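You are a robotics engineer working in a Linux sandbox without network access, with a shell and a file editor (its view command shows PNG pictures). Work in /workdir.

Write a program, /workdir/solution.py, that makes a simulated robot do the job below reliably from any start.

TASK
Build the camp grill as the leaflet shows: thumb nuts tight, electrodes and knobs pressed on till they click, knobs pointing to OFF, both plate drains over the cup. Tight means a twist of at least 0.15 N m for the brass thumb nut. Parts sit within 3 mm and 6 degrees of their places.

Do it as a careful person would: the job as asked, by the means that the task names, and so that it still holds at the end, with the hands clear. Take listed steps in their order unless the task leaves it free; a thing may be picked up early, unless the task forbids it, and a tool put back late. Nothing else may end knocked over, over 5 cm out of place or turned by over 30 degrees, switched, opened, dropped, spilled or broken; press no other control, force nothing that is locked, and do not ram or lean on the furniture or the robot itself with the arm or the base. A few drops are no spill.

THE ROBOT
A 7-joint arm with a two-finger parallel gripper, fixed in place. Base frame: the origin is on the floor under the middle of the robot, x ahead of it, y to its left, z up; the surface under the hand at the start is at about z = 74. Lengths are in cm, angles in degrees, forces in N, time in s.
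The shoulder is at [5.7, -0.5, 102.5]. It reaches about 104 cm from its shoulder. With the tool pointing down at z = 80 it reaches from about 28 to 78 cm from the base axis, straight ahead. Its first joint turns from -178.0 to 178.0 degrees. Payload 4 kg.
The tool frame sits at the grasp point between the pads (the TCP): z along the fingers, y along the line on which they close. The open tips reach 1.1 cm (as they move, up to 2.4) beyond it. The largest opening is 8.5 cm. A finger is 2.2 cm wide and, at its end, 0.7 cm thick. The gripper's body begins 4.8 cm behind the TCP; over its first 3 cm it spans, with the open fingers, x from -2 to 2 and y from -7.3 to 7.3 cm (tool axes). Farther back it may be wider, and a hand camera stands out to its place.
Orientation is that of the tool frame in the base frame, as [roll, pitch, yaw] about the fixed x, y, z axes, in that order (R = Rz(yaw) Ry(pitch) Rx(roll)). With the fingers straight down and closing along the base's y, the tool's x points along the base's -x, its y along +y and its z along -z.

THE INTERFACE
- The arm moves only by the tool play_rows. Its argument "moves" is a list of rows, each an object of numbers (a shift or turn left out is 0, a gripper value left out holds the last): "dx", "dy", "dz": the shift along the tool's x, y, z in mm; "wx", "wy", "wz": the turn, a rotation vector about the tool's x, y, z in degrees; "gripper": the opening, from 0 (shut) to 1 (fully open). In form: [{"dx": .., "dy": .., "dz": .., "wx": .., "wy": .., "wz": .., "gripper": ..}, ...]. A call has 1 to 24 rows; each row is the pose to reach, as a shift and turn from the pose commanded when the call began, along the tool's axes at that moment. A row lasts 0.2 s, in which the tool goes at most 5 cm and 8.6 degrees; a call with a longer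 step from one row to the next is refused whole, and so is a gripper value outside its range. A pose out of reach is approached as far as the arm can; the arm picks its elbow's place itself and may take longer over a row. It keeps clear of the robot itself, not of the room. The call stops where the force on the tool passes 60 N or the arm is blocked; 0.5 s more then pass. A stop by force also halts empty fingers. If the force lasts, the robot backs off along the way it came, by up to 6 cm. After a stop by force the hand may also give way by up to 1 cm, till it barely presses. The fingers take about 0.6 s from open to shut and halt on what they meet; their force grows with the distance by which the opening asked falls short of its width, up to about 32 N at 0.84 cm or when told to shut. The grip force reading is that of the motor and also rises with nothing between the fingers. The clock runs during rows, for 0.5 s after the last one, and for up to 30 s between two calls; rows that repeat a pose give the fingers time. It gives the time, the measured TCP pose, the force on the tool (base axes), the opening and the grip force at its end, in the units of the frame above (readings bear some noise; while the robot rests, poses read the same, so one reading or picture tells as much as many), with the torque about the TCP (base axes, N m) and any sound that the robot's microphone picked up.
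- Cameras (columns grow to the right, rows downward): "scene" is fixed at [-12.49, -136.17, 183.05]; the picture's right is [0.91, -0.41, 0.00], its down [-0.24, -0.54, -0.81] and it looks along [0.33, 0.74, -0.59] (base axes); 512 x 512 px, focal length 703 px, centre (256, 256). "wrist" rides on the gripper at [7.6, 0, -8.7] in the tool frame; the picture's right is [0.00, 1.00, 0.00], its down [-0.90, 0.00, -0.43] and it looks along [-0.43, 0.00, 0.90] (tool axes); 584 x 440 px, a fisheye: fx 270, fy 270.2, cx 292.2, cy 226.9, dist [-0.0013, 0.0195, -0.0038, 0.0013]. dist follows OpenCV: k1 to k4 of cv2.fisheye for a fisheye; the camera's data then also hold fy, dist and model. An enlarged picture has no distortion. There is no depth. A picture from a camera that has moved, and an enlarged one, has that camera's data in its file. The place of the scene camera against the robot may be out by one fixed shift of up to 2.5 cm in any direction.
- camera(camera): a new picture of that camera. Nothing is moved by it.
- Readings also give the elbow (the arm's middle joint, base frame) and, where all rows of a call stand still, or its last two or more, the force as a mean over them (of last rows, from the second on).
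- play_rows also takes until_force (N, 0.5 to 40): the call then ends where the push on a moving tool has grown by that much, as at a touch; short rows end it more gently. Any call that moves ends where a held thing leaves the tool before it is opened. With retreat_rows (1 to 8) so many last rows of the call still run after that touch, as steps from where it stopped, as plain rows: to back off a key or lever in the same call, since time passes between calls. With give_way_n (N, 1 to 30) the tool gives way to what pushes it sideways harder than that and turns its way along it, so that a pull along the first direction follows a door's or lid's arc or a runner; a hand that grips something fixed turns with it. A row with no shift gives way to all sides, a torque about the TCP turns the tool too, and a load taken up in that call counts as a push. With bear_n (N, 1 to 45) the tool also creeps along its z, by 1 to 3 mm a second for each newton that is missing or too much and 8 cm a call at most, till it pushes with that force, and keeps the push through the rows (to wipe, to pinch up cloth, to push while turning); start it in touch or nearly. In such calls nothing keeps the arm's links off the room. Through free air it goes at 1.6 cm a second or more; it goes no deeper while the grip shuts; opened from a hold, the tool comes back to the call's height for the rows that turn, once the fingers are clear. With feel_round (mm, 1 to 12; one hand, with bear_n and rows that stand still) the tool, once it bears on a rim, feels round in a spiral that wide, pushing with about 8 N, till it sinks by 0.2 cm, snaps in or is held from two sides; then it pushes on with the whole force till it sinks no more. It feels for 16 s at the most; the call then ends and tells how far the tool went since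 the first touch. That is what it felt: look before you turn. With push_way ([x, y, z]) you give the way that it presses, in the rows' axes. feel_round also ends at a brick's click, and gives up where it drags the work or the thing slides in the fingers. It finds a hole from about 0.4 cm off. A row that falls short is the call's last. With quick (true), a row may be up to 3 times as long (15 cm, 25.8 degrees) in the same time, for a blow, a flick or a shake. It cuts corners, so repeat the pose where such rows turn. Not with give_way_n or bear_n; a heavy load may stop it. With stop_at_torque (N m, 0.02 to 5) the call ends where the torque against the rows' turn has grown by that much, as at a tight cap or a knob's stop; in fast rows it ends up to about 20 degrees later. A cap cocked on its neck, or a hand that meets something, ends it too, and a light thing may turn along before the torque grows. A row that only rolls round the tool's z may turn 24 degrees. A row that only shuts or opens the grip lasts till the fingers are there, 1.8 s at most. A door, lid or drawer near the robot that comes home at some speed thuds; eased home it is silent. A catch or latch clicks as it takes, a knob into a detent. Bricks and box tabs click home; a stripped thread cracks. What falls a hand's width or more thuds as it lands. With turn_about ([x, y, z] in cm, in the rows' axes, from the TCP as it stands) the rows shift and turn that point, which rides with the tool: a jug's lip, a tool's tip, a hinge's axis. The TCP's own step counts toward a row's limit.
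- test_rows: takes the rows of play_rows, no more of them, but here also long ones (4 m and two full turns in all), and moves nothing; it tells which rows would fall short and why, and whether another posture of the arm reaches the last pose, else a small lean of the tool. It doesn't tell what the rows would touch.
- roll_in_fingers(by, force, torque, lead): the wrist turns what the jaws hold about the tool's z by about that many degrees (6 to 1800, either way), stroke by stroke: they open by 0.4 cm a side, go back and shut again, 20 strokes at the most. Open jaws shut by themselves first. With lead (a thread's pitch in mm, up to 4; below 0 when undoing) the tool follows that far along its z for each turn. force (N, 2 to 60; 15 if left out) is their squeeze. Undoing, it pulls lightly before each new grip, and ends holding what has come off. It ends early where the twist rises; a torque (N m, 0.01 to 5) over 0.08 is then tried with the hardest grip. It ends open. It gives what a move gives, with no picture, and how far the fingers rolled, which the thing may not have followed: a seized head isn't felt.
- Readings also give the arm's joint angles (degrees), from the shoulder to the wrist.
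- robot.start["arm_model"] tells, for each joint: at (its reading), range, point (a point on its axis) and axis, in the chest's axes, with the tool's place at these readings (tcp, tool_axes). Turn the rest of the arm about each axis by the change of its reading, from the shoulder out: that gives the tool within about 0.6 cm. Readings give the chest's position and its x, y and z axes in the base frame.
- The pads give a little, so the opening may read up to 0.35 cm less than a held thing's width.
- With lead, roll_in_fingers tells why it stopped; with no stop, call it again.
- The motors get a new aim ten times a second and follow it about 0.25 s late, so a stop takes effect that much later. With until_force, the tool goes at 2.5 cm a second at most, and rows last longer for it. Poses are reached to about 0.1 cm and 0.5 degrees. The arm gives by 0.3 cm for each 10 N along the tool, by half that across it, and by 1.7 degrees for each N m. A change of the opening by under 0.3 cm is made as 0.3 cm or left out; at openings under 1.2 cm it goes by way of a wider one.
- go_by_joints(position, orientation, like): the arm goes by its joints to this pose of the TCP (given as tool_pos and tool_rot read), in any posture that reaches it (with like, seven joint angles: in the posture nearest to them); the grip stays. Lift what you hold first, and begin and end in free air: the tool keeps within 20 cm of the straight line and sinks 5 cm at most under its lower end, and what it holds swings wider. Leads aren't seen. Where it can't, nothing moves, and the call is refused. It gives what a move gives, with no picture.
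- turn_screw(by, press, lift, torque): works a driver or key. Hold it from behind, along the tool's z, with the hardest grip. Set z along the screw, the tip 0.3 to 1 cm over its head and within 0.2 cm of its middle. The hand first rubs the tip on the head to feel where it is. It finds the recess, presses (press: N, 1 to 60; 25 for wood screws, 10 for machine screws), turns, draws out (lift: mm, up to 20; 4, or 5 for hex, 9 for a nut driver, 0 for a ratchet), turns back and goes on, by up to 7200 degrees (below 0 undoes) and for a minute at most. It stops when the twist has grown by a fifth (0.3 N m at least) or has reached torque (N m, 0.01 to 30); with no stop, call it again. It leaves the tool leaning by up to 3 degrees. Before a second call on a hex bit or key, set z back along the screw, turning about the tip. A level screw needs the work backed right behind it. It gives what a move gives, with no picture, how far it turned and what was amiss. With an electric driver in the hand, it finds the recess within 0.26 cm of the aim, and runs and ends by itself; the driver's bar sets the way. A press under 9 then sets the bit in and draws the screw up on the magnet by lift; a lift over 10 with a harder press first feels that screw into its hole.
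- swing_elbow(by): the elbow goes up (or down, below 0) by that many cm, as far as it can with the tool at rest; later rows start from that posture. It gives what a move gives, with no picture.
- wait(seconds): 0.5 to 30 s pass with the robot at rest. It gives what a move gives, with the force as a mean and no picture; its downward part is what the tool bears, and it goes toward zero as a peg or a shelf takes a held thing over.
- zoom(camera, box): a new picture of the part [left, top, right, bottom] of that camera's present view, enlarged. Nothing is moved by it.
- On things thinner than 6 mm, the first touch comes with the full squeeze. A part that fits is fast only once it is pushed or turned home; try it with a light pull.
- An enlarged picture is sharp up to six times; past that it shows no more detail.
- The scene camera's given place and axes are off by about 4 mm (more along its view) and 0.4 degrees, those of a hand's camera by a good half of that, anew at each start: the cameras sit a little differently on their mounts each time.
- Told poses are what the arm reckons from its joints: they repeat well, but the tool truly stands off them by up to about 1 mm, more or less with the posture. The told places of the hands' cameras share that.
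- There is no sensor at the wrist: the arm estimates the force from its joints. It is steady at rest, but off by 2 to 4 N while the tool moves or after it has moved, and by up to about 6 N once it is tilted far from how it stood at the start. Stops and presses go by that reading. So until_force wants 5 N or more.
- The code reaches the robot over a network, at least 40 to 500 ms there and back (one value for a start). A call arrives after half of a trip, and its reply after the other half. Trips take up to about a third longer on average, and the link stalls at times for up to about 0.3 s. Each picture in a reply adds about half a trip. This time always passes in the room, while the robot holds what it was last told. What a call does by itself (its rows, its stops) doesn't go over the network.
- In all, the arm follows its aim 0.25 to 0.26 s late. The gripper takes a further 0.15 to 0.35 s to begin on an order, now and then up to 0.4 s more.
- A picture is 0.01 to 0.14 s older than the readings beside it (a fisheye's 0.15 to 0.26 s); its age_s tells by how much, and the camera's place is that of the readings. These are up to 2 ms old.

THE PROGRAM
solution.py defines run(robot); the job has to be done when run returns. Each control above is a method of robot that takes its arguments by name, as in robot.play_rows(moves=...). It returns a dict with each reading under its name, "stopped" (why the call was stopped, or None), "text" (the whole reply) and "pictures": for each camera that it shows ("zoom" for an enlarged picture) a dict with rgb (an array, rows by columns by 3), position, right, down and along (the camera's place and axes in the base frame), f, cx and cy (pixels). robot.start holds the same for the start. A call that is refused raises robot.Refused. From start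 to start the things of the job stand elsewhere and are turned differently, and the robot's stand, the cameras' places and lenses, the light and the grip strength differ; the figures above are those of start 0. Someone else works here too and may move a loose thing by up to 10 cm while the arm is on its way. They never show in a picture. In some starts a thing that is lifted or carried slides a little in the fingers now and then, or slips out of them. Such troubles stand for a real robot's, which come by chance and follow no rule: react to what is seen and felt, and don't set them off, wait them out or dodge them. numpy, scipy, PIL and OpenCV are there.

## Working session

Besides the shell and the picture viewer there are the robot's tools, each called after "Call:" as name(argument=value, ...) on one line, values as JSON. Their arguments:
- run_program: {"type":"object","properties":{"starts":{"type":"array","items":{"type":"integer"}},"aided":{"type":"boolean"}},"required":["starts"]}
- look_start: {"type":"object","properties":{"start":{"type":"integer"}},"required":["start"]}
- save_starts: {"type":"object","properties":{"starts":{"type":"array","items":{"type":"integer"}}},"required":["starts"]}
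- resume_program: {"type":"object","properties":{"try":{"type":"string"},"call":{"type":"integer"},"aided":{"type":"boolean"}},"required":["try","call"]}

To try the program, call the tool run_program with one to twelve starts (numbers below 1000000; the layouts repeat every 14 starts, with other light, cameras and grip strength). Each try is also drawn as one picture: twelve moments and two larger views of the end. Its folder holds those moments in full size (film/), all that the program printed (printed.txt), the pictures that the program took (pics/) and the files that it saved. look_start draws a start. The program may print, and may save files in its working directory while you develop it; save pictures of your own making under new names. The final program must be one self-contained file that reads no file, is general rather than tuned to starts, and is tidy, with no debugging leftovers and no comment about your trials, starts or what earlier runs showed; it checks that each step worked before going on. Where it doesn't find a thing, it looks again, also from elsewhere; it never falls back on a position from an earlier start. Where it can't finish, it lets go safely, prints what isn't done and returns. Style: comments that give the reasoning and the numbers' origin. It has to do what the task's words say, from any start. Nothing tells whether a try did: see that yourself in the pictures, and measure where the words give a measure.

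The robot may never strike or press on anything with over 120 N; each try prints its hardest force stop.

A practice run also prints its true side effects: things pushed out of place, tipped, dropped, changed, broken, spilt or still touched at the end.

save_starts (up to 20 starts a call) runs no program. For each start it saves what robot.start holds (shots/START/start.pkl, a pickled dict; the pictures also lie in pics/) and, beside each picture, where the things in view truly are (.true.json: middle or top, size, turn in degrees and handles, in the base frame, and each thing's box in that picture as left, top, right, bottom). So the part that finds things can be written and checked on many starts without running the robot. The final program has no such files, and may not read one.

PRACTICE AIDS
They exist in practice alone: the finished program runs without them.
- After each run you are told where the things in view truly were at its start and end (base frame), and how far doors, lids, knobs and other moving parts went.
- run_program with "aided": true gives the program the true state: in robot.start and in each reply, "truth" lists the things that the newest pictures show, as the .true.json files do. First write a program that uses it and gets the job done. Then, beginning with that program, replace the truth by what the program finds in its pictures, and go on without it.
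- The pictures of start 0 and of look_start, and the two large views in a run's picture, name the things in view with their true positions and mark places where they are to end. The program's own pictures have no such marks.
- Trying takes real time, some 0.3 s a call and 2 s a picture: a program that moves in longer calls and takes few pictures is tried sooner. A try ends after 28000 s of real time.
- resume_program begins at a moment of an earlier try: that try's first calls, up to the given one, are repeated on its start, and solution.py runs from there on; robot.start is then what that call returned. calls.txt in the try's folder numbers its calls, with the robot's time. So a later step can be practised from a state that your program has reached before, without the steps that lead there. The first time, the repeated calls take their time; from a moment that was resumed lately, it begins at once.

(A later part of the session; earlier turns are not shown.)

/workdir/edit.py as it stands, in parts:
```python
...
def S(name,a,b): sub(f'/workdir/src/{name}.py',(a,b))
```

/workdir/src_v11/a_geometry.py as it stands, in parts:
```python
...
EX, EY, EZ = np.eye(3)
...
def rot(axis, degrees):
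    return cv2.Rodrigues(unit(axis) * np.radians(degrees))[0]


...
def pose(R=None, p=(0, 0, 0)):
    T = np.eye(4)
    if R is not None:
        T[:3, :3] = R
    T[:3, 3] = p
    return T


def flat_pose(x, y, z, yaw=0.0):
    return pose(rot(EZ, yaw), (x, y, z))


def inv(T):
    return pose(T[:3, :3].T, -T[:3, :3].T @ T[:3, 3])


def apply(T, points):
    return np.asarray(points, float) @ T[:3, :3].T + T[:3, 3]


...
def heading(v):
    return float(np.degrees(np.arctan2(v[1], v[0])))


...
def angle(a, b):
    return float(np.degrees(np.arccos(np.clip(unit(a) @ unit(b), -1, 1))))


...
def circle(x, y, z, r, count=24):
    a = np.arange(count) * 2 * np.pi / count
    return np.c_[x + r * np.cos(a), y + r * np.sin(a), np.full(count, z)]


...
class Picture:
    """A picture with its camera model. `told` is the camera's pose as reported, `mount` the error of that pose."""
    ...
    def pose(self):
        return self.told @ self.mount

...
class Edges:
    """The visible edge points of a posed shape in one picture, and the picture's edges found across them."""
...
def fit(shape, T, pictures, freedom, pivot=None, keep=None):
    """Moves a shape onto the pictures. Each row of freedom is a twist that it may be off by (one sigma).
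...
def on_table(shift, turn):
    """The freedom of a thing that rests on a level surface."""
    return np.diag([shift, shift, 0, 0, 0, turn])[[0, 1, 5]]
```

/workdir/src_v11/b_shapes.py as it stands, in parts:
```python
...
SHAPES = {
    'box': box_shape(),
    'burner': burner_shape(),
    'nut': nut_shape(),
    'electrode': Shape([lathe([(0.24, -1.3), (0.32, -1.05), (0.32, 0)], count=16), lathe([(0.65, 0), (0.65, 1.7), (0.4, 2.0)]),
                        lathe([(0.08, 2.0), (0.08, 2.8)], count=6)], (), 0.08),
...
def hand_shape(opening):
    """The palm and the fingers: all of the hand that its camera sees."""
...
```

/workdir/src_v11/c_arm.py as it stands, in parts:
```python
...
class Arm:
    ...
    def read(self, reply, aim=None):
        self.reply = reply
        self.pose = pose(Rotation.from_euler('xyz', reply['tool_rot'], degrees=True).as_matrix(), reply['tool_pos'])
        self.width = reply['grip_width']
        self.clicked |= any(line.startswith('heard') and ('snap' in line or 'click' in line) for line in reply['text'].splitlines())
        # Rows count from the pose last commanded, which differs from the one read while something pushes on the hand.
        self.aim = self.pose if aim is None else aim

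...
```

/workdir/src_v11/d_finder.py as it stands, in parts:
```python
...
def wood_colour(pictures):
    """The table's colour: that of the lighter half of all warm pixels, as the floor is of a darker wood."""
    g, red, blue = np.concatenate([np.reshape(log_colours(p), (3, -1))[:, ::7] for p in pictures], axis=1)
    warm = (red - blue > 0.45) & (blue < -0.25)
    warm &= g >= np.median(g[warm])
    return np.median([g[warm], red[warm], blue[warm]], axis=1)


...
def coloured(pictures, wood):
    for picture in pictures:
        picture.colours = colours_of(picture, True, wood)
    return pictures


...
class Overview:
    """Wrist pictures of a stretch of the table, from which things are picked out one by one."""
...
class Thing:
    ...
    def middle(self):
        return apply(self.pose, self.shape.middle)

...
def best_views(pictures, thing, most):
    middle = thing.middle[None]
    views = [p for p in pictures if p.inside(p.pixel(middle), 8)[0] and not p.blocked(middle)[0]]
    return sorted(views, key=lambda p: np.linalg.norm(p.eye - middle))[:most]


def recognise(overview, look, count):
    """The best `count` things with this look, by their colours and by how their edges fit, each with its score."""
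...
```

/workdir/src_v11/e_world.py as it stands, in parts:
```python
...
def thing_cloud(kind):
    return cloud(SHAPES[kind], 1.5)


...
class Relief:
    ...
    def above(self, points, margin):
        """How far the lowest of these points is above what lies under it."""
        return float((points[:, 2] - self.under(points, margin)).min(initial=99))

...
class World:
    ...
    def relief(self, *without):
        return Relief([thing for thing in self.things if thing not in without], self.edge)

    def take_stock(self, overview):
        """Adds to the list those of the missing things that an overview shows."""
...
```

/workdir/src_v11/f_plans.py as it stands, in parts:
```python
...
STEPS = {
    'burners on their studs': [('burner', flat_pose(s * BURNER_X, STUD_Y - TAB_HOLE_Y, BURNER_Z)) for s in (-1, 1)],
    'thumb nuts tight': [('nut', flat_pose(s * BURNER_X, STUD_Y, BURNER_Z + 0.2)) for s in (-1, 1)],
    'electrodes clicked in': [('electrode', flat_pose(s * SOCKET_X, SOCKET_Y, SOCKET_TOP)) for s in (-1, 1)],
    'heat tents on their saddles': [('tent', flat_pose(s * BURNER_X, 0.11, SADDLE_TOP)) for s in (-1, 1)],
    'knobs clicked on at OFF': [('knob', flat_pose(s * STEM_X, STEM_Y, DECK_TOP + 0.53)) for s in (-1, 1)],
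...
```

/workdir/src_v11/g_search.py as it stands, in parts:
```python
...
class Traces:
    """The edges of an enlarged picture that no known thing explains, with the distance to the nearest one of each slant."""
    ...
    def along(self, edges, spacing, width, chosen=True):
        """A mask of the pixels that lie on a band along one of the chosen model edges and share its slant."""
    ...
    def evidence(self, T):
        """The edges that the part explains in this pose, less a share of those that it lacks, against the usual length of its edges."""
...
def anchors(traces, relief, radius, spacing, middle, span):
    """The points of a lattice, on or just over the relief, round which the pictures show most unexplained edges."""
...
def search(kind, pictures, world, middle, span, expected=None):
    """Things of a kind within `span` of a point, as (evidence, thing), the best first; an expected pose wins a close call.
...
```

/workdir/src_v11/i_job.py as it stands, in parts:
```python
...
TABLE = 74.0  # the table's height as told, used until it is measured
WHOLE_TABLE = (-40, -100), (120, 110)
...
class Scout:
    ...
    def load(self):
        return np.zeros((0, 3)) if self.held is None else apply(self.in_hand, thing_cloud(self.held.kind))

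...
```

View /workdir/pics/m.jpg

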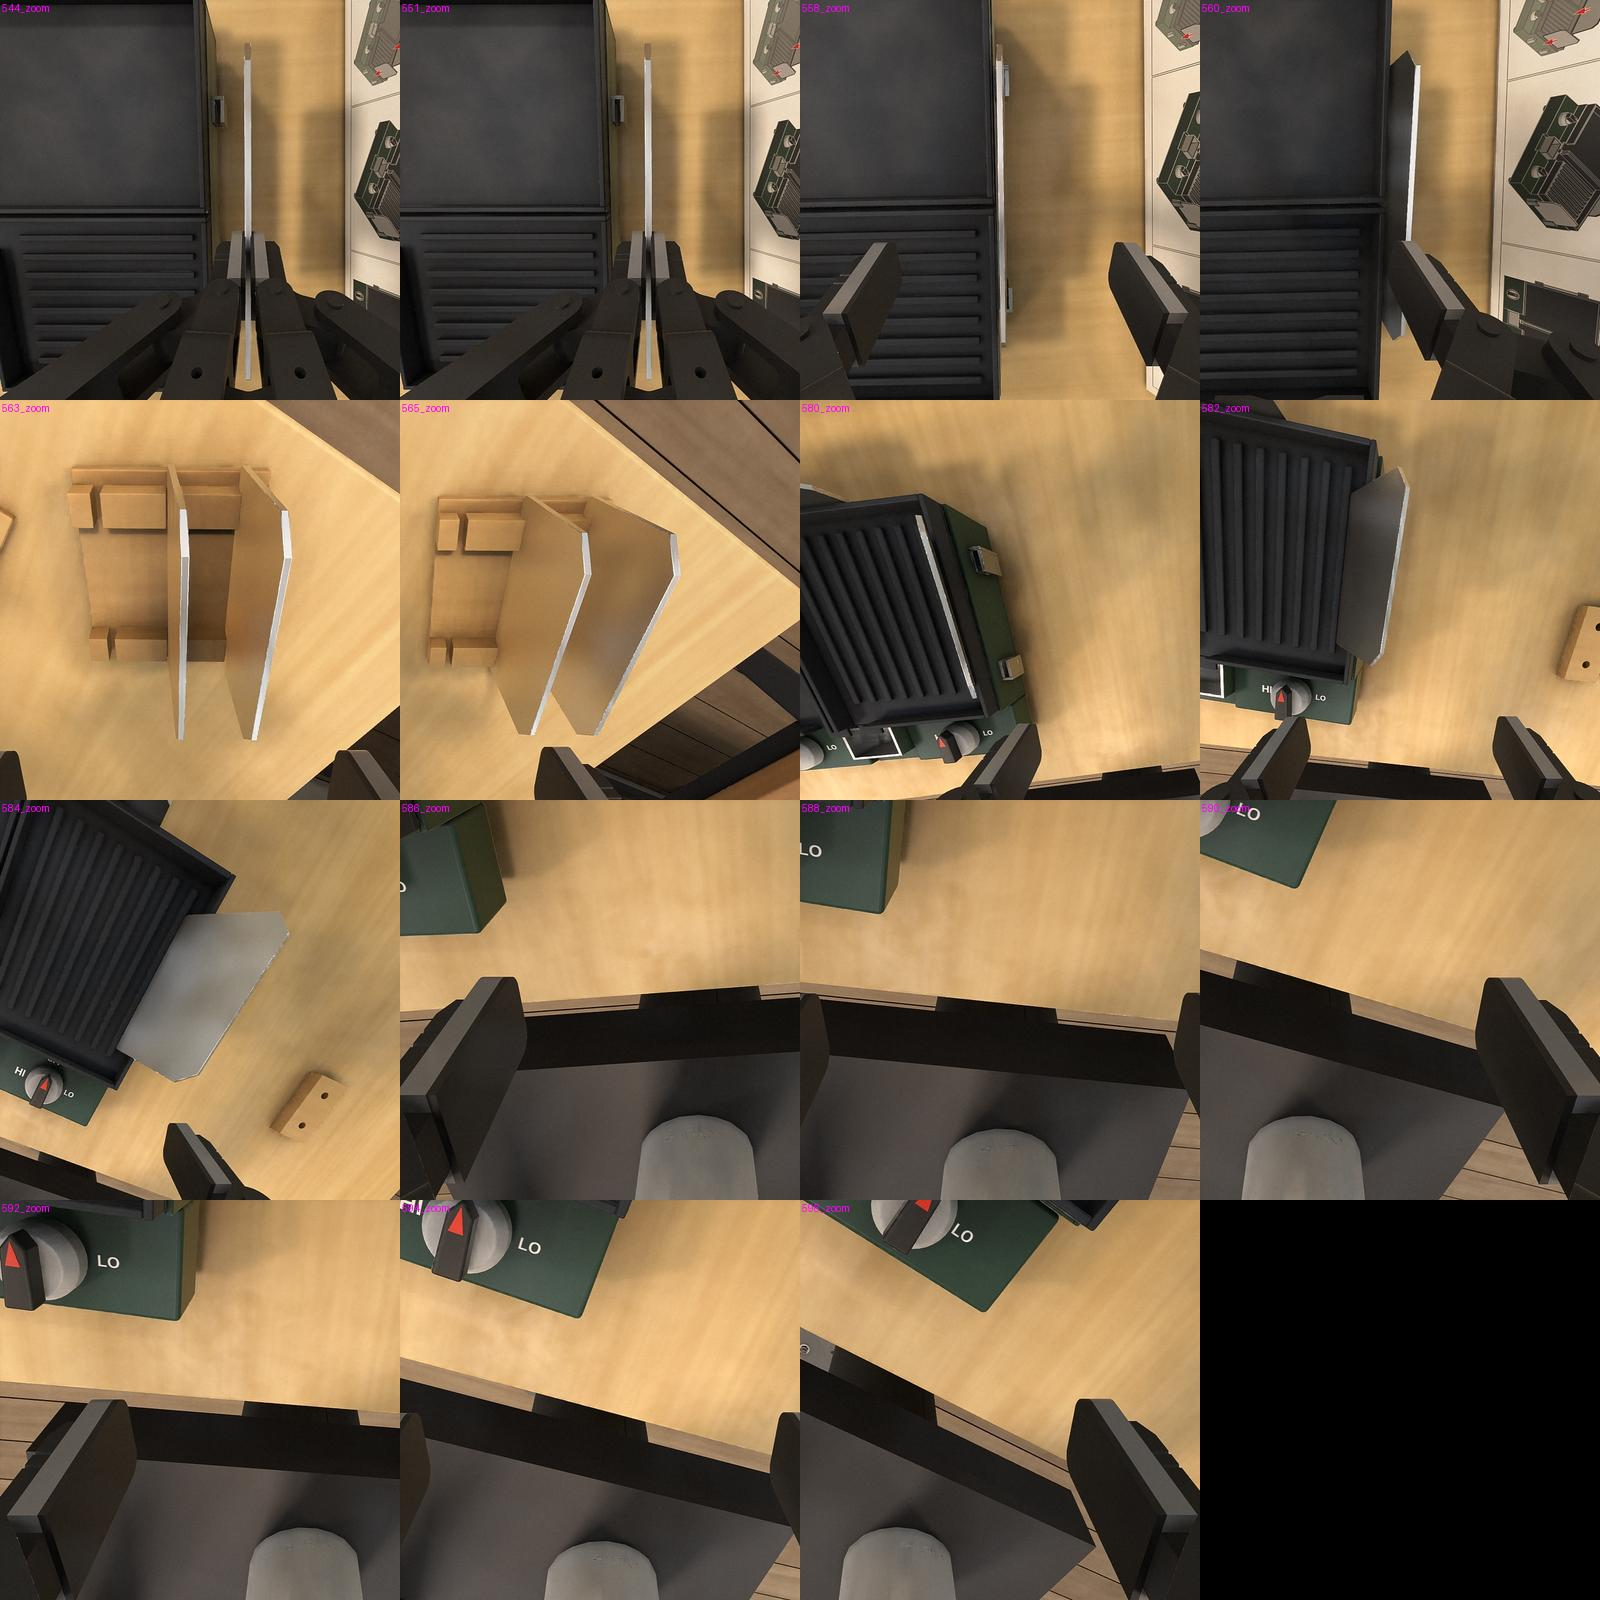

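```bash
cd /workdir; cat src/g_search.py | cut -c1-150
```

```text
# ---------------------------------------------------------------- finding a fallen part, however it lies

def sphere(count):
    """Evenly spread directions, a golden angle apart."""
    z, turn = 1 - (2 * np.arange(count) + 1) / count, 2.39996 * np.arange(count)
    return np.c_[np.sqrt(1 - z * z) * np.cos(turn), np.sqrt(1 - z * z) * np.sin(turn), z]


def lattice(step, *halves):
    return step * np.array(list(itertools.product(*(np.arange(-round(half / step), round(half / step) + 1) for half in halves))))


ASPECTS, SLANTS, SAMPLES = sphere(300), 12, 48
CHANCE = 0.25  # the share of a wrong outline that happens to lie on edges
# Only its ports tell a burner's top from its underside.
PORT_SPOTS = np.array([apply(T, 0.02 * EZ) for T in PORTS])
CLOSE_SIGNS = {**SIGNS, 'burner': [('hole', PORT_SPOTS), ('~hole', PORT_SPOTS * (1, 1, -1))], 'electrode': []}


@functools.lru_cache(16)
def aspects(kind):
    """For each of the ASPECTS: some points on the edges that show from there, their tangents, and the edges' whole length."""
    shape, samples, lengths = SHAPES[kind], [], []
    for direction in ASPECTS:
        eye = shape.middle + direction * (14 + shape.radius)
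        index = shape.facing(eye)
        index = index[~shape.hides(shape.points[index], eye)]
        length = np.cumsum(shape.weights[index] * np.linalg.norm(np.cross(shape.tangents[index], direction), axis=1))
        samples.append(index[np.searchsorted(length, (np.arange(SAMPLES) + 0.5) / SAMPLES * length[-1])])
        lengths.append(length[-1] * shape.spacing)
    return (shape.points - shape.middle).astype(np.float32)[samples], shape.tangents.astype(np.float32)[samples], np.float32(lengths)


class Traces:
    """The edges of an enlarged picture that no known thing explains, with the distance to the nearest one of each slant."""

    def __init__(self, picture, world, kind):
        self.picture, self.kind = picture, kind
        gx, gy = picture.slopes
        rows, columns = np.indices(gx.shape[:2])
        # Grain and shadows are put down: an edge counts in full only next to the part's own colour.
        self.own = picture.colours['brass' if kind == 'nut' else 'neutral']
        weight = 20 * np.maximum(cv2.dilate(cv2.blur(self.own, (3, 3)), np.ones((7, 7))), 0.4 * (kind != 'nut'))[..., None]
        self.found = cv2.Canny((gx * weight).astype(np.int16), (gy * weight).astype(np.int16), 20 * 1.6, 20 * 3.2, L2gradient=True) > 0
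        self.found &= world.on_table(picture.on_level(np.stack([columns, rows], -1), world.level), 4)
        for shape, T, _ in picture.blockers[:1] + [(thing.shape, thing.pose, 0) for thing in world.all('leaflet')]:
            self.found &= ~covered_by(picture, shape, T, 5)
        self.slant = SLANTS * (0.5 + np.arctan2(2 * (gx * gy).sum(2), (gx * gx - gy * gy).sum(2)) / (2 * np.pi))
        for thing in world.things:
            picture.blockers[1:] = [(other.shape, other.pose, -0.02) for other in world.things if other is not thing]
            self.found &= ~self.along(Edges(thing.shape, thing.pose, picture, 0, 9999), thing.shape.spacing, 0.2)
        picture.blockers[1:] = [(other.shape, other.pose, 0.03) for other in world.things]
        self.distance = np.array([cv2.distanceTransform((~self.found | (np.abs(wrap(self.slant - k, SLANTS)) > 1.3)).astype(np.uint8),
                                                        cv2.DIST_L2, 3) for k in range(SLANTS)])
        self.distance[:, [0, -1]] = self.distance[:, :, [0, -1]] = 999

    def along(self, edges, spacing, width, chosen=True):
        """A mask of the pixels that lie on a band along one of the chosen model edges and share its slant."""
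        bands, tangents = np.zeros((SLANTS, *self.slant.shape), np.uint8), edges.across[:, ::-1] * (-1, 1)
        ends = np.rint(edges.pixels[:, None] + 0.6 * spacing * edges.scale * np.stack([tangents, -tangents], 1)).astype(np.int32)
        slants = SLANTS * np.arctan2(tangents[:, 1], tangents[:, 0]) / np.pi
        for k, band in enumerate(bands):
            cv2.polylines(band, ends[chosen & (np.abs(wrap(slants - k, SLANTS)) < 2)], False, 1, int(2.5 + width * edges.scale))
        return np.take_along_axis(bands, np.rint(self.slant).astype(int)[None] % SLANTS, 0)[0] > 0

    def scale(self, points):
        return self.picture.focal[0] / apply(inv(self.picture.pose), points)[..., 2].clip(3)

    def amount(self, points, radius):
        """The length of the edges within a radius of each point."""
        total, scales = cv2.integral(self.found.astype(np.uint8)), self.scale(points)
        (x0, y0), (x1, y1) = ((self.picture.pixel(points) + s * scales[:, None] * radius).clip(0, self.found.shape[::-1]).astype(int).T
                              for s in (-1, 1))
        return (total[y1, x1] - total[y0, x1] - total[y1, x0] + total[y0, x0]) / scales

    def outlines(self, turns, middles):
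        """For many poses at once: the slants, rows and columns of points on the part's edges, and the length of those."""
        (points, tangents, lengths), picture = aspects(self.kind), self.picture
        axes = picture.pose[:3, :3]
        aspect = (((picture.eye - middles)[..., None, :] @ turns)[:, 0] @ ASPECTS.T).argmax(1)
        to_camera = np.float32(turns.transpose(0, 2, 1) @ axes)
        q, t = points[aspect] @ to_camera + np.float32((middles - picture.eye) @ axes)[..., None, :], tangents[aspect] @ to_camera
        u, v = (q[..., i] / q[..., 2].clip(1) for i in (0, 1))
        slants = np.rint(SLANTS / np.pi * np.arctan2(t[..., 1] - v * t[..., 2], t[..., 0] - u * t[..., 2])).astype(int) % SLANTS
        return slants, picture.centre[1] + picture.focal[1] * v, picture.centre[0] + picture.focal[0] * u, lengths[aspect]

    def match(self, turns, middles, blur):
        slants, *places, lengths = self.outlines(turns, middles)
        rows, columns = ((place + 0.5).clip(0, size - 1).astype(int) for place, size in zip(places, self.found.shape))
        return (np.maximum(0, 1 - self.distance[slants, rows, columns] / (1.5 + blur * self.scale(middles[:, None]))).mean(1) - CHANCE) * lengths

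    def match_round(self, turns, anchor, shifts, step):
        """The same for each turn at each of some shifts from an anchor; these are small enough to only slide the outline about."""
        cell = step * self.scale(anchor)
        moves = np.rint((self.picture.pixel(anchor + shifts) - self.picture.pixel(anchor)) / cell).astype(int).clip(-15, 15)
        half = np.abs(moves).max()
        rows, columns = (np.arange(0, size - 0.5, cell).round().astype(int) for size in self.found.shape)
        maps = (5.4 * (1 - self.distance[:, rows][:, :, columns] / (1.5 + 1.3 * cell))).clip(0).astype(np.uint8)  # 48 fives fit a byte
        windows = np.lib.stride_tricks.sliding_window_view(np.pad(maps, [(0, 0)] + [(2 * half + 1,) * 2] * 2), (2 * half + 1,) * 2, (1, 2))
        slants, *places, lengths = self.outlines(turns, anchor)
        rows, columns = ((place / cell + half + 1.5).clip(0, size - 1).astype(int) for place, size in zip(places, windows.shape[1:]))
        total = windows[slants, rows, columns].sum(1, dtype=np.uint8)[:, moves[:, 1] + half, moves[:, 0] + half]
        return (total / np.float32(5 * SAMPLES) - CHANCE) * lengths[:, None]

    def evidence(self, T):
        """The edges that the part explains in this pose, less a share of those that it lacks, against the usual length of its edges."""
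        shape = SHAPES[self.kind]
        edges = Edges(shape, T, self.picture, 0, 9999)
        explained = (self.found & self.along(edges, shape.spacing, 0.06, edges.support() > 0.35)).sum() / edges.scale
        # An outline round bare wood has only borrowed its edges; but a guard may be edge on, or mirror the table.
        filled = 1 if self.kind in GUARDS else ramp(cv2.mean(self.own, outline_of(self.picture, shape.solids, T))[0], -0.08, 0.25)
        return filled * (explained - 0.3 * shape.spacing * edges.weights @ (1 - edges.support())) / aspects(self.kind)[2].mean()


def anchors(traces, relief, radius, spacing, middle, span):
    """The points of a lattice, on or just over the relief, round which the pictures show most unexplained edges."""
    points = np.array([(*(middle[:2] + xy), relief.level + z) for xy in lattice(spacing, span, span)
                       for z in np.arange(0.3 + 0.35 * spacing, 12, 0.7 * spacing)])
    disc = np.concatenate([circle(0, 0, 0, share * (radius + 0.35 * spacing), 12) for share in (0, 0.5, 1)])
    points = points[[relief.above(point + disc, 1.6) < min(radius, 6) + 0.35 * spacing for point in points]]
    amount = np.mean([np.sqrt(np.minimum(trace.amount(points, radius + 0.3 * spacing) / radius, 12)) for trace in traces], axis=0)
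    best = np.argsort(-amount)[:60]
    return points[best[amount[best] > 1]]


def distinct(scores, turns, middles, radius, apart, most, share):
    """The best few of many poses that differ from each other; no one place gets more than a share of them."""
    spots = middles[:, None] + turns.transpose(0, 2, 1)[:, 1:] * radius * [[0.4], [0.7]]
    free, chosen = np.ones(len(scores), bool), []
    while free.any() and len(chosen) < most:
        chosen.append(np.flatnonzero(free)[scores[free].argmax()])
        free &= np.linalg.norm(spots - spots[chosen[-1]], axis=2).max(1) > apart
        same_place = np.linalg.norm(middles - middles[chosen[-1]], axis=1) < 3
        if same_place[chosen].sum() >= share * most:
            free &= ~same_place
    return turns[chosen], middles[chosen]


def search(kind, pictures, world, middle, span, expected=None):
    """Things of a kind within `span` of a point, as (evidence, thing), the best first; an expected pose wins a close call.

    Turns 15 degrees apart are tried on a lattice about as coarse; the best are jiggled uphill with ever less blur, and then fitted.
    """
    shape, rng = SHAPES[kind], np.random.default_rng(0)
    traces = [Traces(picture, world, kind) for picture in coloured(pictures, world.wood)]
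    step = min(0.14 * shape.radius, 1.0)
    spacing = min(11 * step, 7)
    shifts = lattice(step, spacing / 2, spacing / 2, 0.35 * spacing)
    turns = np.array([align(EZ, up) @ rot(EZ, spin) for up in sphere(170) for spin in np.arange(0, 360 / TWINS.get(kind, 1), 15)])
    alike = np.reshape([thing.middle for thing in world.things if thing.kind.split()[-1] == kind.split()[-1]], (-1, 1, 3))

    def possible(points):
        """Which middles are over the table, and not those of a part that is listed already."""
        return (np.linalg.norm(points - alike, axis=-1) > 1.3).all(0) & (apply(inv(world.edge), points)[..., 1] > -0.2)

    tried, relief, share = [], world.relief(), 1 if span < 10 else 0.35
    for anchor in anchors(traces, relief, shape.radius, spacing, middle, span):
        scores = sum(trace.match_round(turns, anchor, shifts, step) for trace in traces)
        best = np.argsort(-scores.max(1))[:150]
        tried.append((scores[best].max(1), turns[best], anchor + shifts[scores[best].argmax(1)]))
    if not tried:
        return []
    scores, turns, middles = (np.concatenate(x) for x in zip(*tried))
    for size, count in ((1, 300), (0.6, 150), (0.35, 60), (0.2, 30), (0.1, 15)):
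        turns, middles = distinct(np.where(possible(middles), scores, -99), turns, middles, shape.radius, 1.5 * step, count, share)
        for _ in range(4):
            jiggle = size * rng.normal(size=(len(turns), 20, 6)) * np.linspace(0, 1, 20)[:, None]
            turns = Rotation.from_rotvec(9 * jiggle[..., 3:].reshape(-1, 3), degrees=True).as_matrix() @ np.repeat(turns, 20, 0)
            middles = (middles[:, None] + 0.6 * step * jiggle[..., :3]).reshape(-1, 3)
            scores = sum(trace.match(turns, middles, 1.3 * step * size) for trace in traces)
            best = scores.reshape(-1, 20).argmax(1) + np.arange(0, len(turns), 20)
            scores, turns, middles = scores[best], turns[best], middles[best]

    def weighed(R, place):
        thing = Thing(kind, fit(shape, pose(R, place - R @ shape.middle), pictures, np.diag([0.3 * step] * 3 + [3] * 3))[0])
        signs = signs_shown(thing, pictures, CLOSE_SIGNS) / 0.6 ** len(CLOSE_SIGNS.get(kind, ()))  # hidden signs count as 1
        afloat = ramp(relief.above(apply(thing.pose, thing_cloud(kind)), 0.8), 1.5, 3)  # a stand that is not on the maps is lower
        sunk = ramp(world.level - thing.corners[:, 2].min(), 0.7, 1.5)  # depth is told to about 0.5 cm
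        return np.mean([trace.evidence(thing.pose) for trace in traces]) * np.sqrt(signs) * (1 - afloat) * (1 - sunk), thing

    found = [weighed(*guess) for guess in zip(*distinct(scores, turns, middles, shape.radius, 2 * step, 8, share))]
    # Most parts look much the same after a half turn about one of their axes.
    best = max(found, key=lambda x: x[0])[1]
    found += [weighed(best.pose[:3, :3] @ rot(axis, 180), best.middle) for axis in np.eye(3)]
    if expected is not None:
        evidence, thing = weighed(expected[:3, :3], apply(expected, shape.middle))
        found.append((1.15 * evidence, thing))
    return sorted((x for x in found if possible(x[1].middle).all()), key=lambda x: -x[0])
```

```bash
cd /workdir; sed -n 1,135p src/e_world.py | cut -c1-150; grep -n "class Picture" -A32 src/*.py | cut -d- -f3- | cut -c1-150; cat runs/055_start129/pics/580_zoom.json; ls *.py | tr '\n' ' '
```

```text
# ---------------------------------------------------------------- what stands where, and what the hand may touch

def cloud(shape, spacing):
    """Points all over a shape, from the lines between the corners of each solid."""
    points = []
    for solid in shape.solids:
        corners = solid.corners[::1 + len(solid.corners) // 40]
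        shares = np.linspace(0, 1, int(2 * solid.radius / spacing) + 2)[:, None, None, None]
        points.append((corners[:, None] * shares + corners[None] * (1 - shares)).reshape(-1, 3))
    points = np.concatenate(points)
    first = np.unique(np.floor(points / spacing), axis=0, return_index=True)[1]
    return np.r_[points[first], shape.corners]


@functools.lru_cache(64)
def finger_cloud(opening):
    return cloud(Shape(hand_shape(opening).solids[1:], (), 5.0), 0.45)


@functools.lru_cache(16)
def thing_cloud(kind):
    return cloud(SHAPES[kind], 1.5)


WRIST_CLOUD = cloud(WRIST, 1.5)


class Relief:
    """The height of everything on the table, as maps in which the things are grown sideways by a few margins."""
    CELL, LOW, SIZE = 0.2, np.array([-60.0, -120.0]), (950, 1200)
    MARGINS = (0.8, 0.4, 0.0)

    def __init__(self, things, edge):
        self.level = level = edge[2, 3]
        heights = np.full(self.SIZE, level, np.float32)
        # In front of the table there is open air, but for the robot's stand, whose corners are 22 cm from its middle.
        air = apply(edge, [(-82, 0, 0), (82, 0, 0), (82, -45, 0), (-82, -45, 0)])
        cv2.fillConvexPoly(heights, np.int32(self.cells(air)[:, ::-1]), level - 20)
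        cv2.circle(heights, self.cells(np.zeros(2))[::-1].tolist(), round(28 / self.CELL), level, -1)
        for thing in things:
            for solid in thing.shape.solids:
                cells = (apply(thing.pose, solid.corners)[:, :2] - self.LOW) / self.CELL
                (i0, j0), (i1, j1) = np.clip([cells.min(0), cells.max(0) + 2], 0, self.SIZE).astype(int)
                normals = solid.planes[:, :3] @ thing.pose[:3, :3].T
                room = (normals @ thing.pose[:3, 3] - solid.planes[:, 3] + 0.03
                        - (self.LOW + self.CELL * np.mgrid[i0:i1, j0:j1].transpose(1, 2, 0)) @ normals[:, :2].T)
                slope = np.where(np.abs(normals[:, 2]) < 1e-4, 1e-4, normals[:, 2])
                top, bottom = (room / slope)[..., slope > 0].min(-1), (room / slope)[..., slope < 0].max(-1)
                heights[i0:i1, j0:j1] = np.maximum(heights[i0:i1, j0:j1], np.where(top > bottom, top, 0))
        self.maps = {margin: cv2.dilate(heights, cv2.getStructuringElement(cv2.MORPH_ELLIPSE, (2 * round(margin / self.CELL) + 1,) * 2))
                     for margin in (*self.MARGINS, 1.6)}

    def cells(self, points):
        return np.clip(np.rint((points[..., :2] - self.LOW) / self.CELL), 0, np.subtract(self.SIZE, 1)).astype(int)

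    def under(self, points, margin):
        cells = self.cells(points)
        return self.maps[margin][cells[..., 0], cells[..., 1]]

    def above(self, points, margin):
        """How far the lowest of these points is above what lies under it."""
        return float((points[:, 2] - self.under(points, margin)).min(initial=99))

    def room(self, T, opening):
        """The margin that the fingers have round them at this pose, or None where the hand would touch."""
        wrist = apply(T, WRIST_CLOUD)
        # The low wooden stands, up to 2 cm high, may be missing from the maps.
        if self.above(wrist[wrist[:, 2] < self.level + 2], 0.8) > 5 and self.above(wrist, 0.8) > 0.2:
            fingers = apply(T, finger_cloud(round(opening, 1)))
            return next((margin for margin in self.MARGINS if self.above(fingers, margin) > -0.02), None)


# What is on the table besides the box, the large things first: they are found most surely, and hide the others.
KIT = {'leaflet': 1, 'flat plate': 1, 'ribbed plate': 1, 'back guard': 1, 'side guard': 2, 'tent': 2, 'knob': 2, 'burner': 2, 'cup': 1,
       'block': 1, 'nut': 2, 'electrode': 2, 'cradle': 1}
GUARDS = ('back guard', 'side guard')
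STANDS = ('rack', 'cradle', 'block')
# Under these scores, about a third of what the thing itself gets, a find is taken for clutter.
LIKELY = collections.defaultdict(lambda: 0.18, {'full rack': 0.06, 'side guard': 0.25, 'back guard': 0.25, 'knob': 0.1, 'cup': 0.08, 'nut': 0.12,
                                                'electrode': 0.12, 'cradle': 0.016})


class World:
    def __init__(self, box, wood, overview):
        self.box, self.level, self.wood = box, box.pose[2, 3], wood
        self.things = [box]
        self.misses = []  # places where a part was thought to be and was not
        self.strokes = []  # from where parts have been drawn, and by how much
        self.lost = {}  # for each kind, where one of it was last known to be, or may have been glimpsed
        self.table = overview.table(box.middle)
        overview.keep_to(self.table)
        self.bare, self.plain = overview.bare_places()
        # The middle of the table's edge on the robot's side, with y inward.
        near_side = min((self.table + np.roll(self.table, 1, axis=0)) / 2, key=np.linalg.norm)
        self.edge = flat_pose(*near_side, self.level, heading(self.table.mean(0) - near_side) - 90)
        self.edge = fit(SHAPES['table edge'], self.edge, overview.pictures, in_axes(self.edge, [(0, 0.4, 0, 0, 0, 0), (0, 0, 0, 0, 0, 0.4)]))[0]

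    def all(self, kind):
        return [thing for thing in self.things if thing.kind == kind]

    def loose(self, kinds):
        return [thing for thing in self.things if thing.kind in kinds and not thing.placed]

    def lacks(self, kind):
        return KIT[kind] - len(self.all(kind))

    def doubt(self, thing):
        return sum(np.linalg.norm(thing.middle - miss) < 1.5 for miss in self.misses)

    def has_tried(self, thing, by):
        """Whether much the same stroke has been made from here before; as the thing is here again, it led nowhere."""
        return any(np.linalg.norm(thing.middle - middle) < 1.2 and np.linalg.norm(by - stroke) < 1.5 for middle, stroke in self.strokes)

    def lose(self, thing):
        self.things.remove(thing)
        self.lost[thing.kind] = thing.middle

    def racked(self):
        return [guard for guard in self.loose(GUARDS) for rack in self.all('rack')
                if angle(guard.pose[:3, 2], EZ) < 10 and np.linalg.norm((guard.pose - rack.pose)[:3, 3]) < 5]

    def riders(self, base):
        return self.racked() if base.kind == 'rack' else [thing for thing in self.things if thing.placed and base is self.box]

    def assembly(self, base):
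        """The box with all that is fitted to it, as one thing; in the end little of the box itself is left to see."""
        whole = Thing(base.kind, base.pose)
        whole.parts = self.riders(base) + [base]
        if whole.parts[1:]:
            whole.shape = Shape([Solid(apply(inv(base.pose) @ part.pose, solid.rings), solid.drawn)
                                 for part in whole.parts for solid in part.shape.solids], (), 0.25)
        return whole

src/a_geometry.py:217:class Picture:
    """A picture with its camera model. `told` is the camera's pose as reported, `mount` the error of that pose."""

    def __init__(self, data, mount=None):
        self.rgb = data.get('rgb')
        u, _, vt = np.linalg.svd(np.array([data['right'], data['down'], data['along']], float).T)
        self.told = pose(u @ vt, data['position'])
        self.mount = np.eye(4) if mount is None else mount
        self.focal = np.array([data['f'], data.get('fy', data['f'])], float)
        self.centre = np.array([data['cx'], data['cy']], float) - 0.5
        self.dist = np.array(data['dist'], float) if data.get('model') == 'fisheye' else None
        self.blockers = []
        self._slopes = None

    @property
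    def pose(self):
        return self.told @ self.mount

    @property
    def eye(self):
        return self.pose[:3, 3]

    def _bent(self, t):
        return t * (1 + np.polyval(self.dist[::-1], t * t) * t * t)

    def pixel(self, points):
        q = apply(inv(self.pose), points)
        if self.dist is None:
            return self.centre + self.focal * q[..., :2] / q[..., 2:].clip(1e-3)
        r = np.linalg.norm(q[..., :2], axis=-1, keepdims=True) + 1e-9
        return self.centre + self.focal * q[..., :2] / r * self._bent(np.arctan2(r, q[..., 2:]).clip(0, 1.6))

    def ray(self, pixels):
{"position": [44.44, -5.61, 104.9], "right": [-0.1465, -0.9892, 0.0032], "down": [-0.9448, 0.1409, 0.2961], "along": [-0.2934, 0.0404, -0.9551], "f": 357.9, "cx": 480.9, "cy": 420.1, "age_s": 0.2}anom.py base.py build.py dev.py drops.py e.py e1.py e10.py e11.py e2.py e3.py e4.py e5.py e6.py e7.py e8.py e9.py edit.py endchk.py final_v10.py final_v11.py gl.py harness.py lint.py mbox.py mont.py mparts.py old_kin.py probe1.py probe2.py probe3.py probe4.py probe5.py probe6.py probe7.py probe8.py probe_drop.py probe_part.py solution.py t.py t0.py t1.py t120.py t120b.py t120c.py t120d.py t2.py t3.py t4.py t87.py tcd.py tcd2.py tchk.py tfake.py tfind.py tfits.py tguard.py thand.py tinsp.py tinsp2.py tlast.py tmap.py tpad.py tpad2.py tpad3.py tpad4.py tpad5.py tph.py tplan.py track.py track2.py tri.py tright.py troute.py tsearch.py tsight.py tsim.py tslide.py tslip.py tsr.py tsurv.py tsurv2.py tsurv3.py tsurv4.py ttab.py ttip.py ttow.py ttow2.py tw.py view.py vs.py 
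```

```bash
cd /workdir; sed -n 1,40p tsearch.py | cut -c1-170; grep -n "def look" -A22 src/c_arm.py | cut -c1-150; grep -n "STEPS = " -A14 src/*.py | cut -d- -f3- | cut -c1-160; sed -n 135,160p src/e_world.py | cut -c1-150; ls runs/*/search*.pkl | wc -l
```

```text
from drops import *
import time
def world_of(d,fixed):
    w=World.__new__(World); w.level=d['level']; w.wood=d['wood']; w.table=d['table']; w.things=[Thing(k,T) for k,T in d['things']]; w.box=w.things[0]; w.misses=[]
    for t in w.things:
        for k,m,T in fixed:
            if k==t.kind and np.linalg.norm(t.middle-m)<0.05: t.pose=T
    return w
FIX=pickle.load(open('fixed.pkl','rb')) if os.path.exists('fixed.pkl') else {}
if __name__=='__main__':
    mode=sys.argv[1]; names=sys.argv[2:]; ims=[]
    for d in drops():
        if 'close' not in d or (names and not any(n in d['name']+d['kind'] for n in names)): continue
        w=world_of(d,list(FIX.values())); pics=[unpack(p) for p in d[mode]]; t0=time.time(); kind=d['kind']
        f=search(kind,pics,w,d['spot'] if mode=='wide' else d['true']+[.4,-.3,0],15 if mode=='wide' else 1.5)
        tr=[t for t in d['truth'] if np.allclose(t['centre'],d['true'])][0]
        def same(t): return abs(angle(t.pose[:3,2],EZ)-tr['tilt'])<9 and np.linalg.norm(t.middle-d['true'])<.7
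        good=[o for o,t in f if same(t)]; bad=[(o,t) for o,t in f if not same(t)]
        print(d['name'],kind[:6].ljust(6),'%2d'%(time.time()-t0),'%.2f'%max(good,default=-1),*(['%.2f d%.1f t%.0f/%d'%(o,np.linalg.norm(t.middle-d['true']),angle(t.pose[:
        im=overlay(pics[1],[(SHAPES[kind],f[0][1].pose)] if f else [],gamma=.7)
        if f:
            m=Traces(pics[1],w,kind).found; im[m]//=2; im[m,2]=255
            if mode=='close' and same(f[0][1]): FIX[d['name']]=(kind,d['true'],f[0][1].pose)
        cv2.putText(im,d['name'],(5,30),0,1,(0,255,255),2); ims.append(im)
    if mode=='close': pickle.dump(FIX,open('fixed.pkl','wb'))
    tile(ims,min(len(ims),3 if len(ims)<7 else 6),f'pics/s_{mode}.jpg',584 if len(ims)<7 else 300)
158:    def look(self, points=None):
159-        """A wrist picture, enlarged round these points if there are any."""
160-        if points is None:
161-            data = self.robot.camera(camera='wrist')['pictures']['wrist']
162-        else:
163-            self.lens.told, self.lens.mount = self.pose @ self.camera, self.mount
164-            pixels, size = self.lens.pixel(points), np.array(self.lens.rgb.shape[1::-1])
165-            low, high = (np.clip(x, 0.12 * size, 0.88 * size) for x in (pixels.min(0), pixels.max(0)))
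166-            half = np.maximum((high - low) / 2 + 6, size / 12)  # more than six times shows no more detail
167-            box = np.r_[np.maximum((low + high) / 2 - half, 0), np.minimum((low + high) / 2 + half, size)]
168-            data = self.robot.zoom(camera='wrist', box=box.tolist())['pictures']['zoom']
169-        picture = Picture(data, self.mount)
170-        # The camera's told place has an error of its own that does not turn with the hand; taken from the TCP's, it has none but the mount's.
171-        picture.told[:3, 3] = apply(self.pose, self.camera[:3, 3])
172-        picture.blockers = [(hand_shape(round(self.width, 1)), self.pose, 0.08)]
173-        return picture
src/f_plans.py:186:STEPS = {
    'burners on their studs': [('burner', flat_pose(s * BURNER_X, STUD_Y - TAB_HOLE_Y, BURNER_Z)) for s in (-1, 1)],
    'thumb nuts tight': [('nut', flat_pose(s * BURNER_X, STUD_Y, BURNER_Z + 0.2)) for s in (-1, 1)],
    'electrodes clicked in': [('electrode', flat_pose(s * SOCKET_X, SOCKET_Y, SOCKET_TOP)) for s in (-1, 1)],
    'heat tents on their saddles': [('tent', flat_pose(s * BURNER_X, 0.11, SADDLE_TOP)) for s in (-1, 1)],
    'knobs clicked on at OFF': [('knob', flat_pose(s * STEM_X, STEM_Y, DECK_TOP + 0.53)) for s in (-1, 1)],
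    'drip cup in its recess': [('cup', flat_pose(0, RECESS_Y, RECESS_FLOOR))],
    'plates draining over the cup': [(kind, flat_pose(s * 7.7, 2.08, RIM_TOP - 0.8)) for kind, s in (('flat plate', -1), ('ribbed plate', 1))],
    'wind guards in their clips': [('back guard', flat_pose(0, BACK_SLOT_Y, CLIP_FLOOR))] +
                                  [('side guard', flat_pose(s * SIDE_SLOT_X, SIDE_SLOT_Y, CLIP_FLOOR, 90)) for s in (-1, 1)],
}

    def shift(self, base, T):
        """Moves the box with what is fitted to it, or the rack with its guards."""
        for thing in self.riders(base) + [base]:
            thing.pose = T @ inv(base.pose) @ thing.pose

    def on_table(self, points, margin):
        """Which points lie over the table, were it larger by a margin."""
        sides = self.table[[1, 3]] - self.table[0]
        return (np.abs((points[..., :2] - self.table.mean(0)) @ unit(sides).T) < np.linalg.norm(sides, axis=1) / 2 + margin).all(-1)

    def relief(self, *without):
        return Relief([thing for thing in self.things if thing not in without], self.edge)

    def take_stock(self, overview):
        """Adds to the list those of the missing things that an overview shows."""
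        overview.keep_to(self.table)
        for thing in self.things:
            if thing.kind not in ('rack', 'cradle'):
                overview.remove(thing)
        for kind in filter(self.lacks, KIT):
            look = 'plate' if 'plate' in kind else 'full rack' if kind == 'back guard' and self.lacks('side guard') == 2 else kind
            found = recognise(overview, look, (2 if look == 'plate' else self.lacks(kind)) + bool(self.misses))
            for score, thing in sorted(((score * 0.6 ** self.doubt(thing), thing) for score, thing in found), key=lambda x: -x[0]):
                log('found', thing.kind, thing.pose[:2, 3], heading(thing.pose[:3, 0]), score)
                if score > LIKELY[look] and self.lacks(kind if look == 'full rack' else thing.kind):
75
```

```bash
cd /workdir; cat > t129.py <<'EOF'
import sys,glob,json,time,pickle,os
src=''.join(open(f).read() for f in sorted(glob.glob('/workdir/src/[a-z]_*.py')))
def log(*a): pass
exec(compile(src,'src','exec'))
R='runs/055_start129/pics/'
def data(f):
    d=json.load(open(f[:-4]+'.json')); d['rgb']=cv2.imread(f)[...,::-1].copy(); return d
a=np.radians(25.5); CAM=pose(np.c_[(0,1,0),(-np.cos(a),0,-np.sin(a)),(-np.sin(a),0,np.cos(a))],(7.6,0,-8.7))
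def pic(n,w=8.5):
    p=Picture(data(glob.glob(R+f'{n:03d}_*.png')[0])); p.blockers=[(hand_shape(w),p.pose@inv(CAM),0.08)]; return p
def world():
    ws=[int(os.path.basename(f)[:3]) for f in sorted(glob.glob(R+'*_wrist.png'))]; ws=[n for n in ws if n>0][:8]
    ps=[pic(n) for n in ws]; wood=wood_colour(ps); ov=Overview(ps,*WHOLE_TABLE,TABLE,wood)
    box=recognise(ov,'box',1)[0][1]; box.pose=fit(box.shape,box.pose,best_views(ps,box,4),on_table(.4,1))[0]
    w=World(box,wood,ov); w.take_stock(ov)
    w.things=[t for t in w.things if t.kind in('box','leaflet','block','cradle','rack')]
    for step,places in STEPS.items():
        for k,T in places:
            if k!='side guard': t=Thing(k,box.pose@T); t.placed=True; w.things.append(t)
    print('box',box.middle,'edge',w.edge[:3,3],heading(w.edge[:3,0]),[t.kind for t in w.things][:6])
    return w
if __name__=='__main__':
    w=world()
    for ns,mid,span in (((580,582,584),(44,7,75),15),((586,588,590),None,1.5),((592,594,596),None,1.5)):
        ps=[pic(n) for n in ns]
        if mid is None: mid=FIRST
        f=search('side guard',ps,w,np.array(mid,float),span)
        print(ns)
        for e,t in f[:7]: print('  %.2f'%e,t.middle.round(1),'tilt %.0f'%angle(t.pose[:3,2],EZ),'edge y',apply(inv(w.edge),t.middle)[1].round(1))
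        if span>2: FIRST=min((t.middle for e,t in f),key=lambda m:m[0])
EOF
time python3 t129.py
```

```text
box [44.03895129 23.82463534 78.565     ] edge [22.33072226 24.95788409 74.        ] -89.76892041353682 ['box', 'leaflet', 'rack', 'block', 'cradle', 'burner']
(580, 582, 584)
  0.38 [26.2  3.3 79.8] tilt 143 edge y 3.8
  0.38 [26.2  3.4 79.8] tilt 141 edge y 3.8
  0.37 [26.3  3.3 79.9] tilt 38 edge y 3.9
  0.37 [26.3  3.3 79.9] tilt 38 edge y 3.9
  0.37 [25.7  6.1 79. ] tilt 135 edge y 3.3
  0.25 [26.4  2.5 79.8] tilt 47 edge y 4.0
  0.22 [25.6  1.  78.7] tilt 140 edge y 3.2
(586, 588, 590)
  0.10 [24.9  0.8 77.6] tilt 143 edge y 2.5
  0.09 [24.7  0.7 77.3] tilt 143 edge y 2.3
  0.07 [26.6  1.  79.9] tilt 125 edge y 4.1
  0.07 [24.7  0.8 77.3] tilt 36 edge y 2.3
  0.07 [24.7  0.8 77.3] tilt 36 edge y 2.3
  0.07 [26.4  1.2 79.7] tilt 132 edge y 4.0
  0.00 [23.7  0.9 75.9] tilt 143 edge y 1.3
(592, 594, 596)
  0.13 [25.8  4.2 79.4] tilt 148 edge y 3.4
  0.12 [25.9  4.2 79.5] tilt 148 edge y 3.4
  0.10 [25.9  4.2 79.5] tilt 32 edge y 3.5
  0.10 [25.9  4.2 79.5] tilt 32 edge y 3.5
  0.07 [24.2  1.9 77.4] tilt 150 edge y 1.7
  0.00 [23.7  4.  75.5] tilt 146 edge y 1.3
  -0.00 [24.   2.4 76. ] tilt 100 edge y 1.6
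real	0m31.053s
user	0m49.725s
sys	0m0.783s
```

```bash
cd /workdir; grep -n "table edge" src/*.py | cut -c1-170; grep -n "^class Edges" -A30 src/a_geometry.py | cut -d- -f2- | cut -c1-150; cat > e.py <<'EOF'
from edit import *
S('g_search', '''        for thing in world.things:
            picture.blockers[1:] = [(other.shape, other.pose, -0.02)''', '''        # The table's front edge, and those of the robot's stand that show in the 4 cm past it, would pass for a guard's long edges.
        rim = SHAPES['table edge']
        self.found &= ~self.along(Edges(rim, world.edge @ flat_pose(0, -2, 0), picture, 0, 9999), rim.spacing, 5)
        for thing in world.things:
            picture.blockers[1:] = [(other.shape, other.pose, -0.02)''')
EOF
PYTHONPATH=.:$PYTHONPATH python3 e.py; time python3 t129.py
```

```text
src/b_shapes.py:120:    'table edge': Shape([block(-60, 60, 0, 5, -0.1, -0.05, drawn=False)], [mark([(-60, 0, 0), (60, 0, 0)], EZ)], 1.0),
src/e_world.py:98:        self.edge = fit(SHAPES['table edge'], self.edge, overview.pictures, in_axes(self.edge, [(0, 0.4, 0, 0, 0, 0), (0, 0, 0, 0, 0, 0.4)]))[0]
291:class Edges:
    """The visible edge points of a posed shape in one picture, and the picture's edges found across them."""
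    PEAKS = 5

    def __init__(self, shape, T, picture, reach, most=700, keep=None):
        eye = apply(inv(T), picture.eye)
        index = shape.facing(eye)
        if keep is not None:
            index = index[keep(shape.points[index])]
        index = index[picture.inside(picture.pixel(apply(T, shape.points[index])), 4)]
        index = index[~shape.hides(shape.points[index], eye)]
        index = index[~picture.blocked(apply(T, shape.points[index]))]
        if len(index) > most:
            index = index[np.linspace(0, len(index) - 1, most).astype(int)]
        points = apply(T, shape.points[index])
        pixels = picture.pixel(points)
        # derivative[n, k]: how pixel n moves when its point moves along base axis k
        derivative = (picture.pixel(points[:, None] + 0.01 * np.eye(3)) - pixels[:, None]) / 0.01
        scale = np.linalg.norm(derivative, axis=(1, 2)) / np.sqrt(2)
        along = np.einsum('nk,nkc->nc', shape.tangents[index] @ T[:3, :3].T, derivative)
        self.weights = shape.weights[index] * np.minimum(1, 1.5 * np.linalg.norm(along, axis=1) / scale)
        along = unit(along)
        self.across = along[:, ::-1] * [1, -1]
        self.index, self.points, self.pixels, self.picture = index, points, pixels, picture
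        self.pull = np.einsum('nkc,nc->nk', derivative, self.across)
        self.scale = float(np.median(scale)) if len(index) else 1.0
        self.reach = int(np.clip(reach * self.scale, 5, 70))
        self.offsets = self.strengths = np.zeros((0, self.PEAKS))
        self.profile = np.zeros((len(index), 2 * self.reach + 1), np.float32)
        if len(index):
            self._find_peaks(along)
box [44.03895129 23.82463534 78.565     ] edge [22.33072226 24.95788409 74.        ] -89.76892041353682 ['box', 'leaflet', 'rack', 'block', 'cradle', 'burner']
(580, 582, 584)
  0.17 [55.3 14.4 82.7] tilt 27 edge y 32.9
  0.17 [55.3 14.4 82.7] tilt 27 edge y 32.9
  0.16 [55.4 14.2 82.6] tilt 152 edge y 33.0
  0.16 [55.3 14.2 82.6] tilt 152 edge y 33.0
  0.16 [55.2 14.4 82.7] tilt 29 edge y 32.8
  0.14 [56.5 14.4 80. ] tilt 121 edge y 34.2
  0.09 [56.9 16.1 79.3] tilt 71 edge y 34.6
(586, 588, 590)
(592, 594, 596)
real	0m26.494s
user	0m40.288s
sys	0m0.716s
```

```bash
cd /workdir; cat > t129b.py <<'EOF'
from t129 import *
w=world(); ps=[pic(n) for n in (580,582,584)]
B=w.box.pose
print('true box (43.6,23.7) vs', B[:3,3], heading(B[:3,0]))
tr=[Traces(p,w,'side guard') for p in coloured(ps,w.wood)]
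sh=SHAPES['side guard']; print(sh.middle, sh.radius)
best=[]
for lean in (-20,-10,0,10,20):
    Rm=rot(EZ,177)@rot(EX,lean); T=pose(Rm,np.array((45.5,7.8,85.3))-Rm@sh.middle)
    T,s=fit(sh,T,ps,np.diag([.3]*3+[3]*3)); t=Thing('side guard',T)
    print(lean,t.middle.round(1),'tilt %.1f'%angle(T[:3,2],EZ),'shown %.2f'%s,[round(x.evidence(T),2) for x in tr],'above',w.relief().above(apply(T,thing_cloud('side guard')),.8))
    best.append((s,T))
T=max(best,key=lambda x:x[0])[1]
ims=[]
for p,x in zip(ps,tr):
    im=p.rgb[...,::-1].copy(); im[x.found]=(0,0,255)
    for u,v in Edges(sh,T,p,0,5000).pixels: cv2.circle(im,(int(u),int(v)),1,(0,255,0),-1)
    ims.append(cv2.resize(im,(560,560)))
cv2.imwrite('pics/m.jpg',np.concatenate(ims,1))
A=anchors(tr,w.relief(),sh.radius,7,np.array((44,7,75.)),15); print(len(A),np.sort(np.linalg.norm(A-apply(T,sh.middle),axis=1))[:3], np.abs(A-apply(T,sh.middle))[np.linalg.norm(A-apply(T,sh.middle),axis=1).argmin()])
EOF
python3 t129b.py
```

```text
box [44.03895129 23.82463534 78.565     ] edge [22.33072226 24.95788409 74.        ] -89.76892041353682 ['box', 'leaflet', 'rack', 'block', 'cradle', 'burner']
true box (43.6,23.7) vs [43.80419603 23.83535765 74.        ] -92.61513276477774
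[0. 0. 4.] 7.047162549565606
-20 [46.   7.8 85.5] tilt 33.1 shown 0.76 [np.float64(0.03), np.float64(0.61), np.float64(0.72)] above -0.17190145380351396
-10 [45.4  7.8 85.5] tilt 8.6 shown 0.22 [np.float64(-0.15), np.float64(-0.19), np.float64(-0.24)] above -1.941699886619034
0 [45.7  8.1 85.4] tilt 5.0 shown 0.20 [np.float64(-0.23), np.float64(-0.23), np.float64(-0.24)] above -2.1590561597818834
10 [45.7  7.3 85.5] tilt 16.0 shown 0.26 [np.float64(-0.22), np.float64(0.02), np.float64(-0.3)] above 1.4878852432943859
20 [45.6  7.8 85.8] tilt 24.5 shown 0.27 [np.float64(-0.2), np.float64(0.09), np.float64(-0.3)] above 2.035868059490639
44 [4.37509533 6.35304703 7.55764844] [1.98430376 0.78738637 3.81890305]
```

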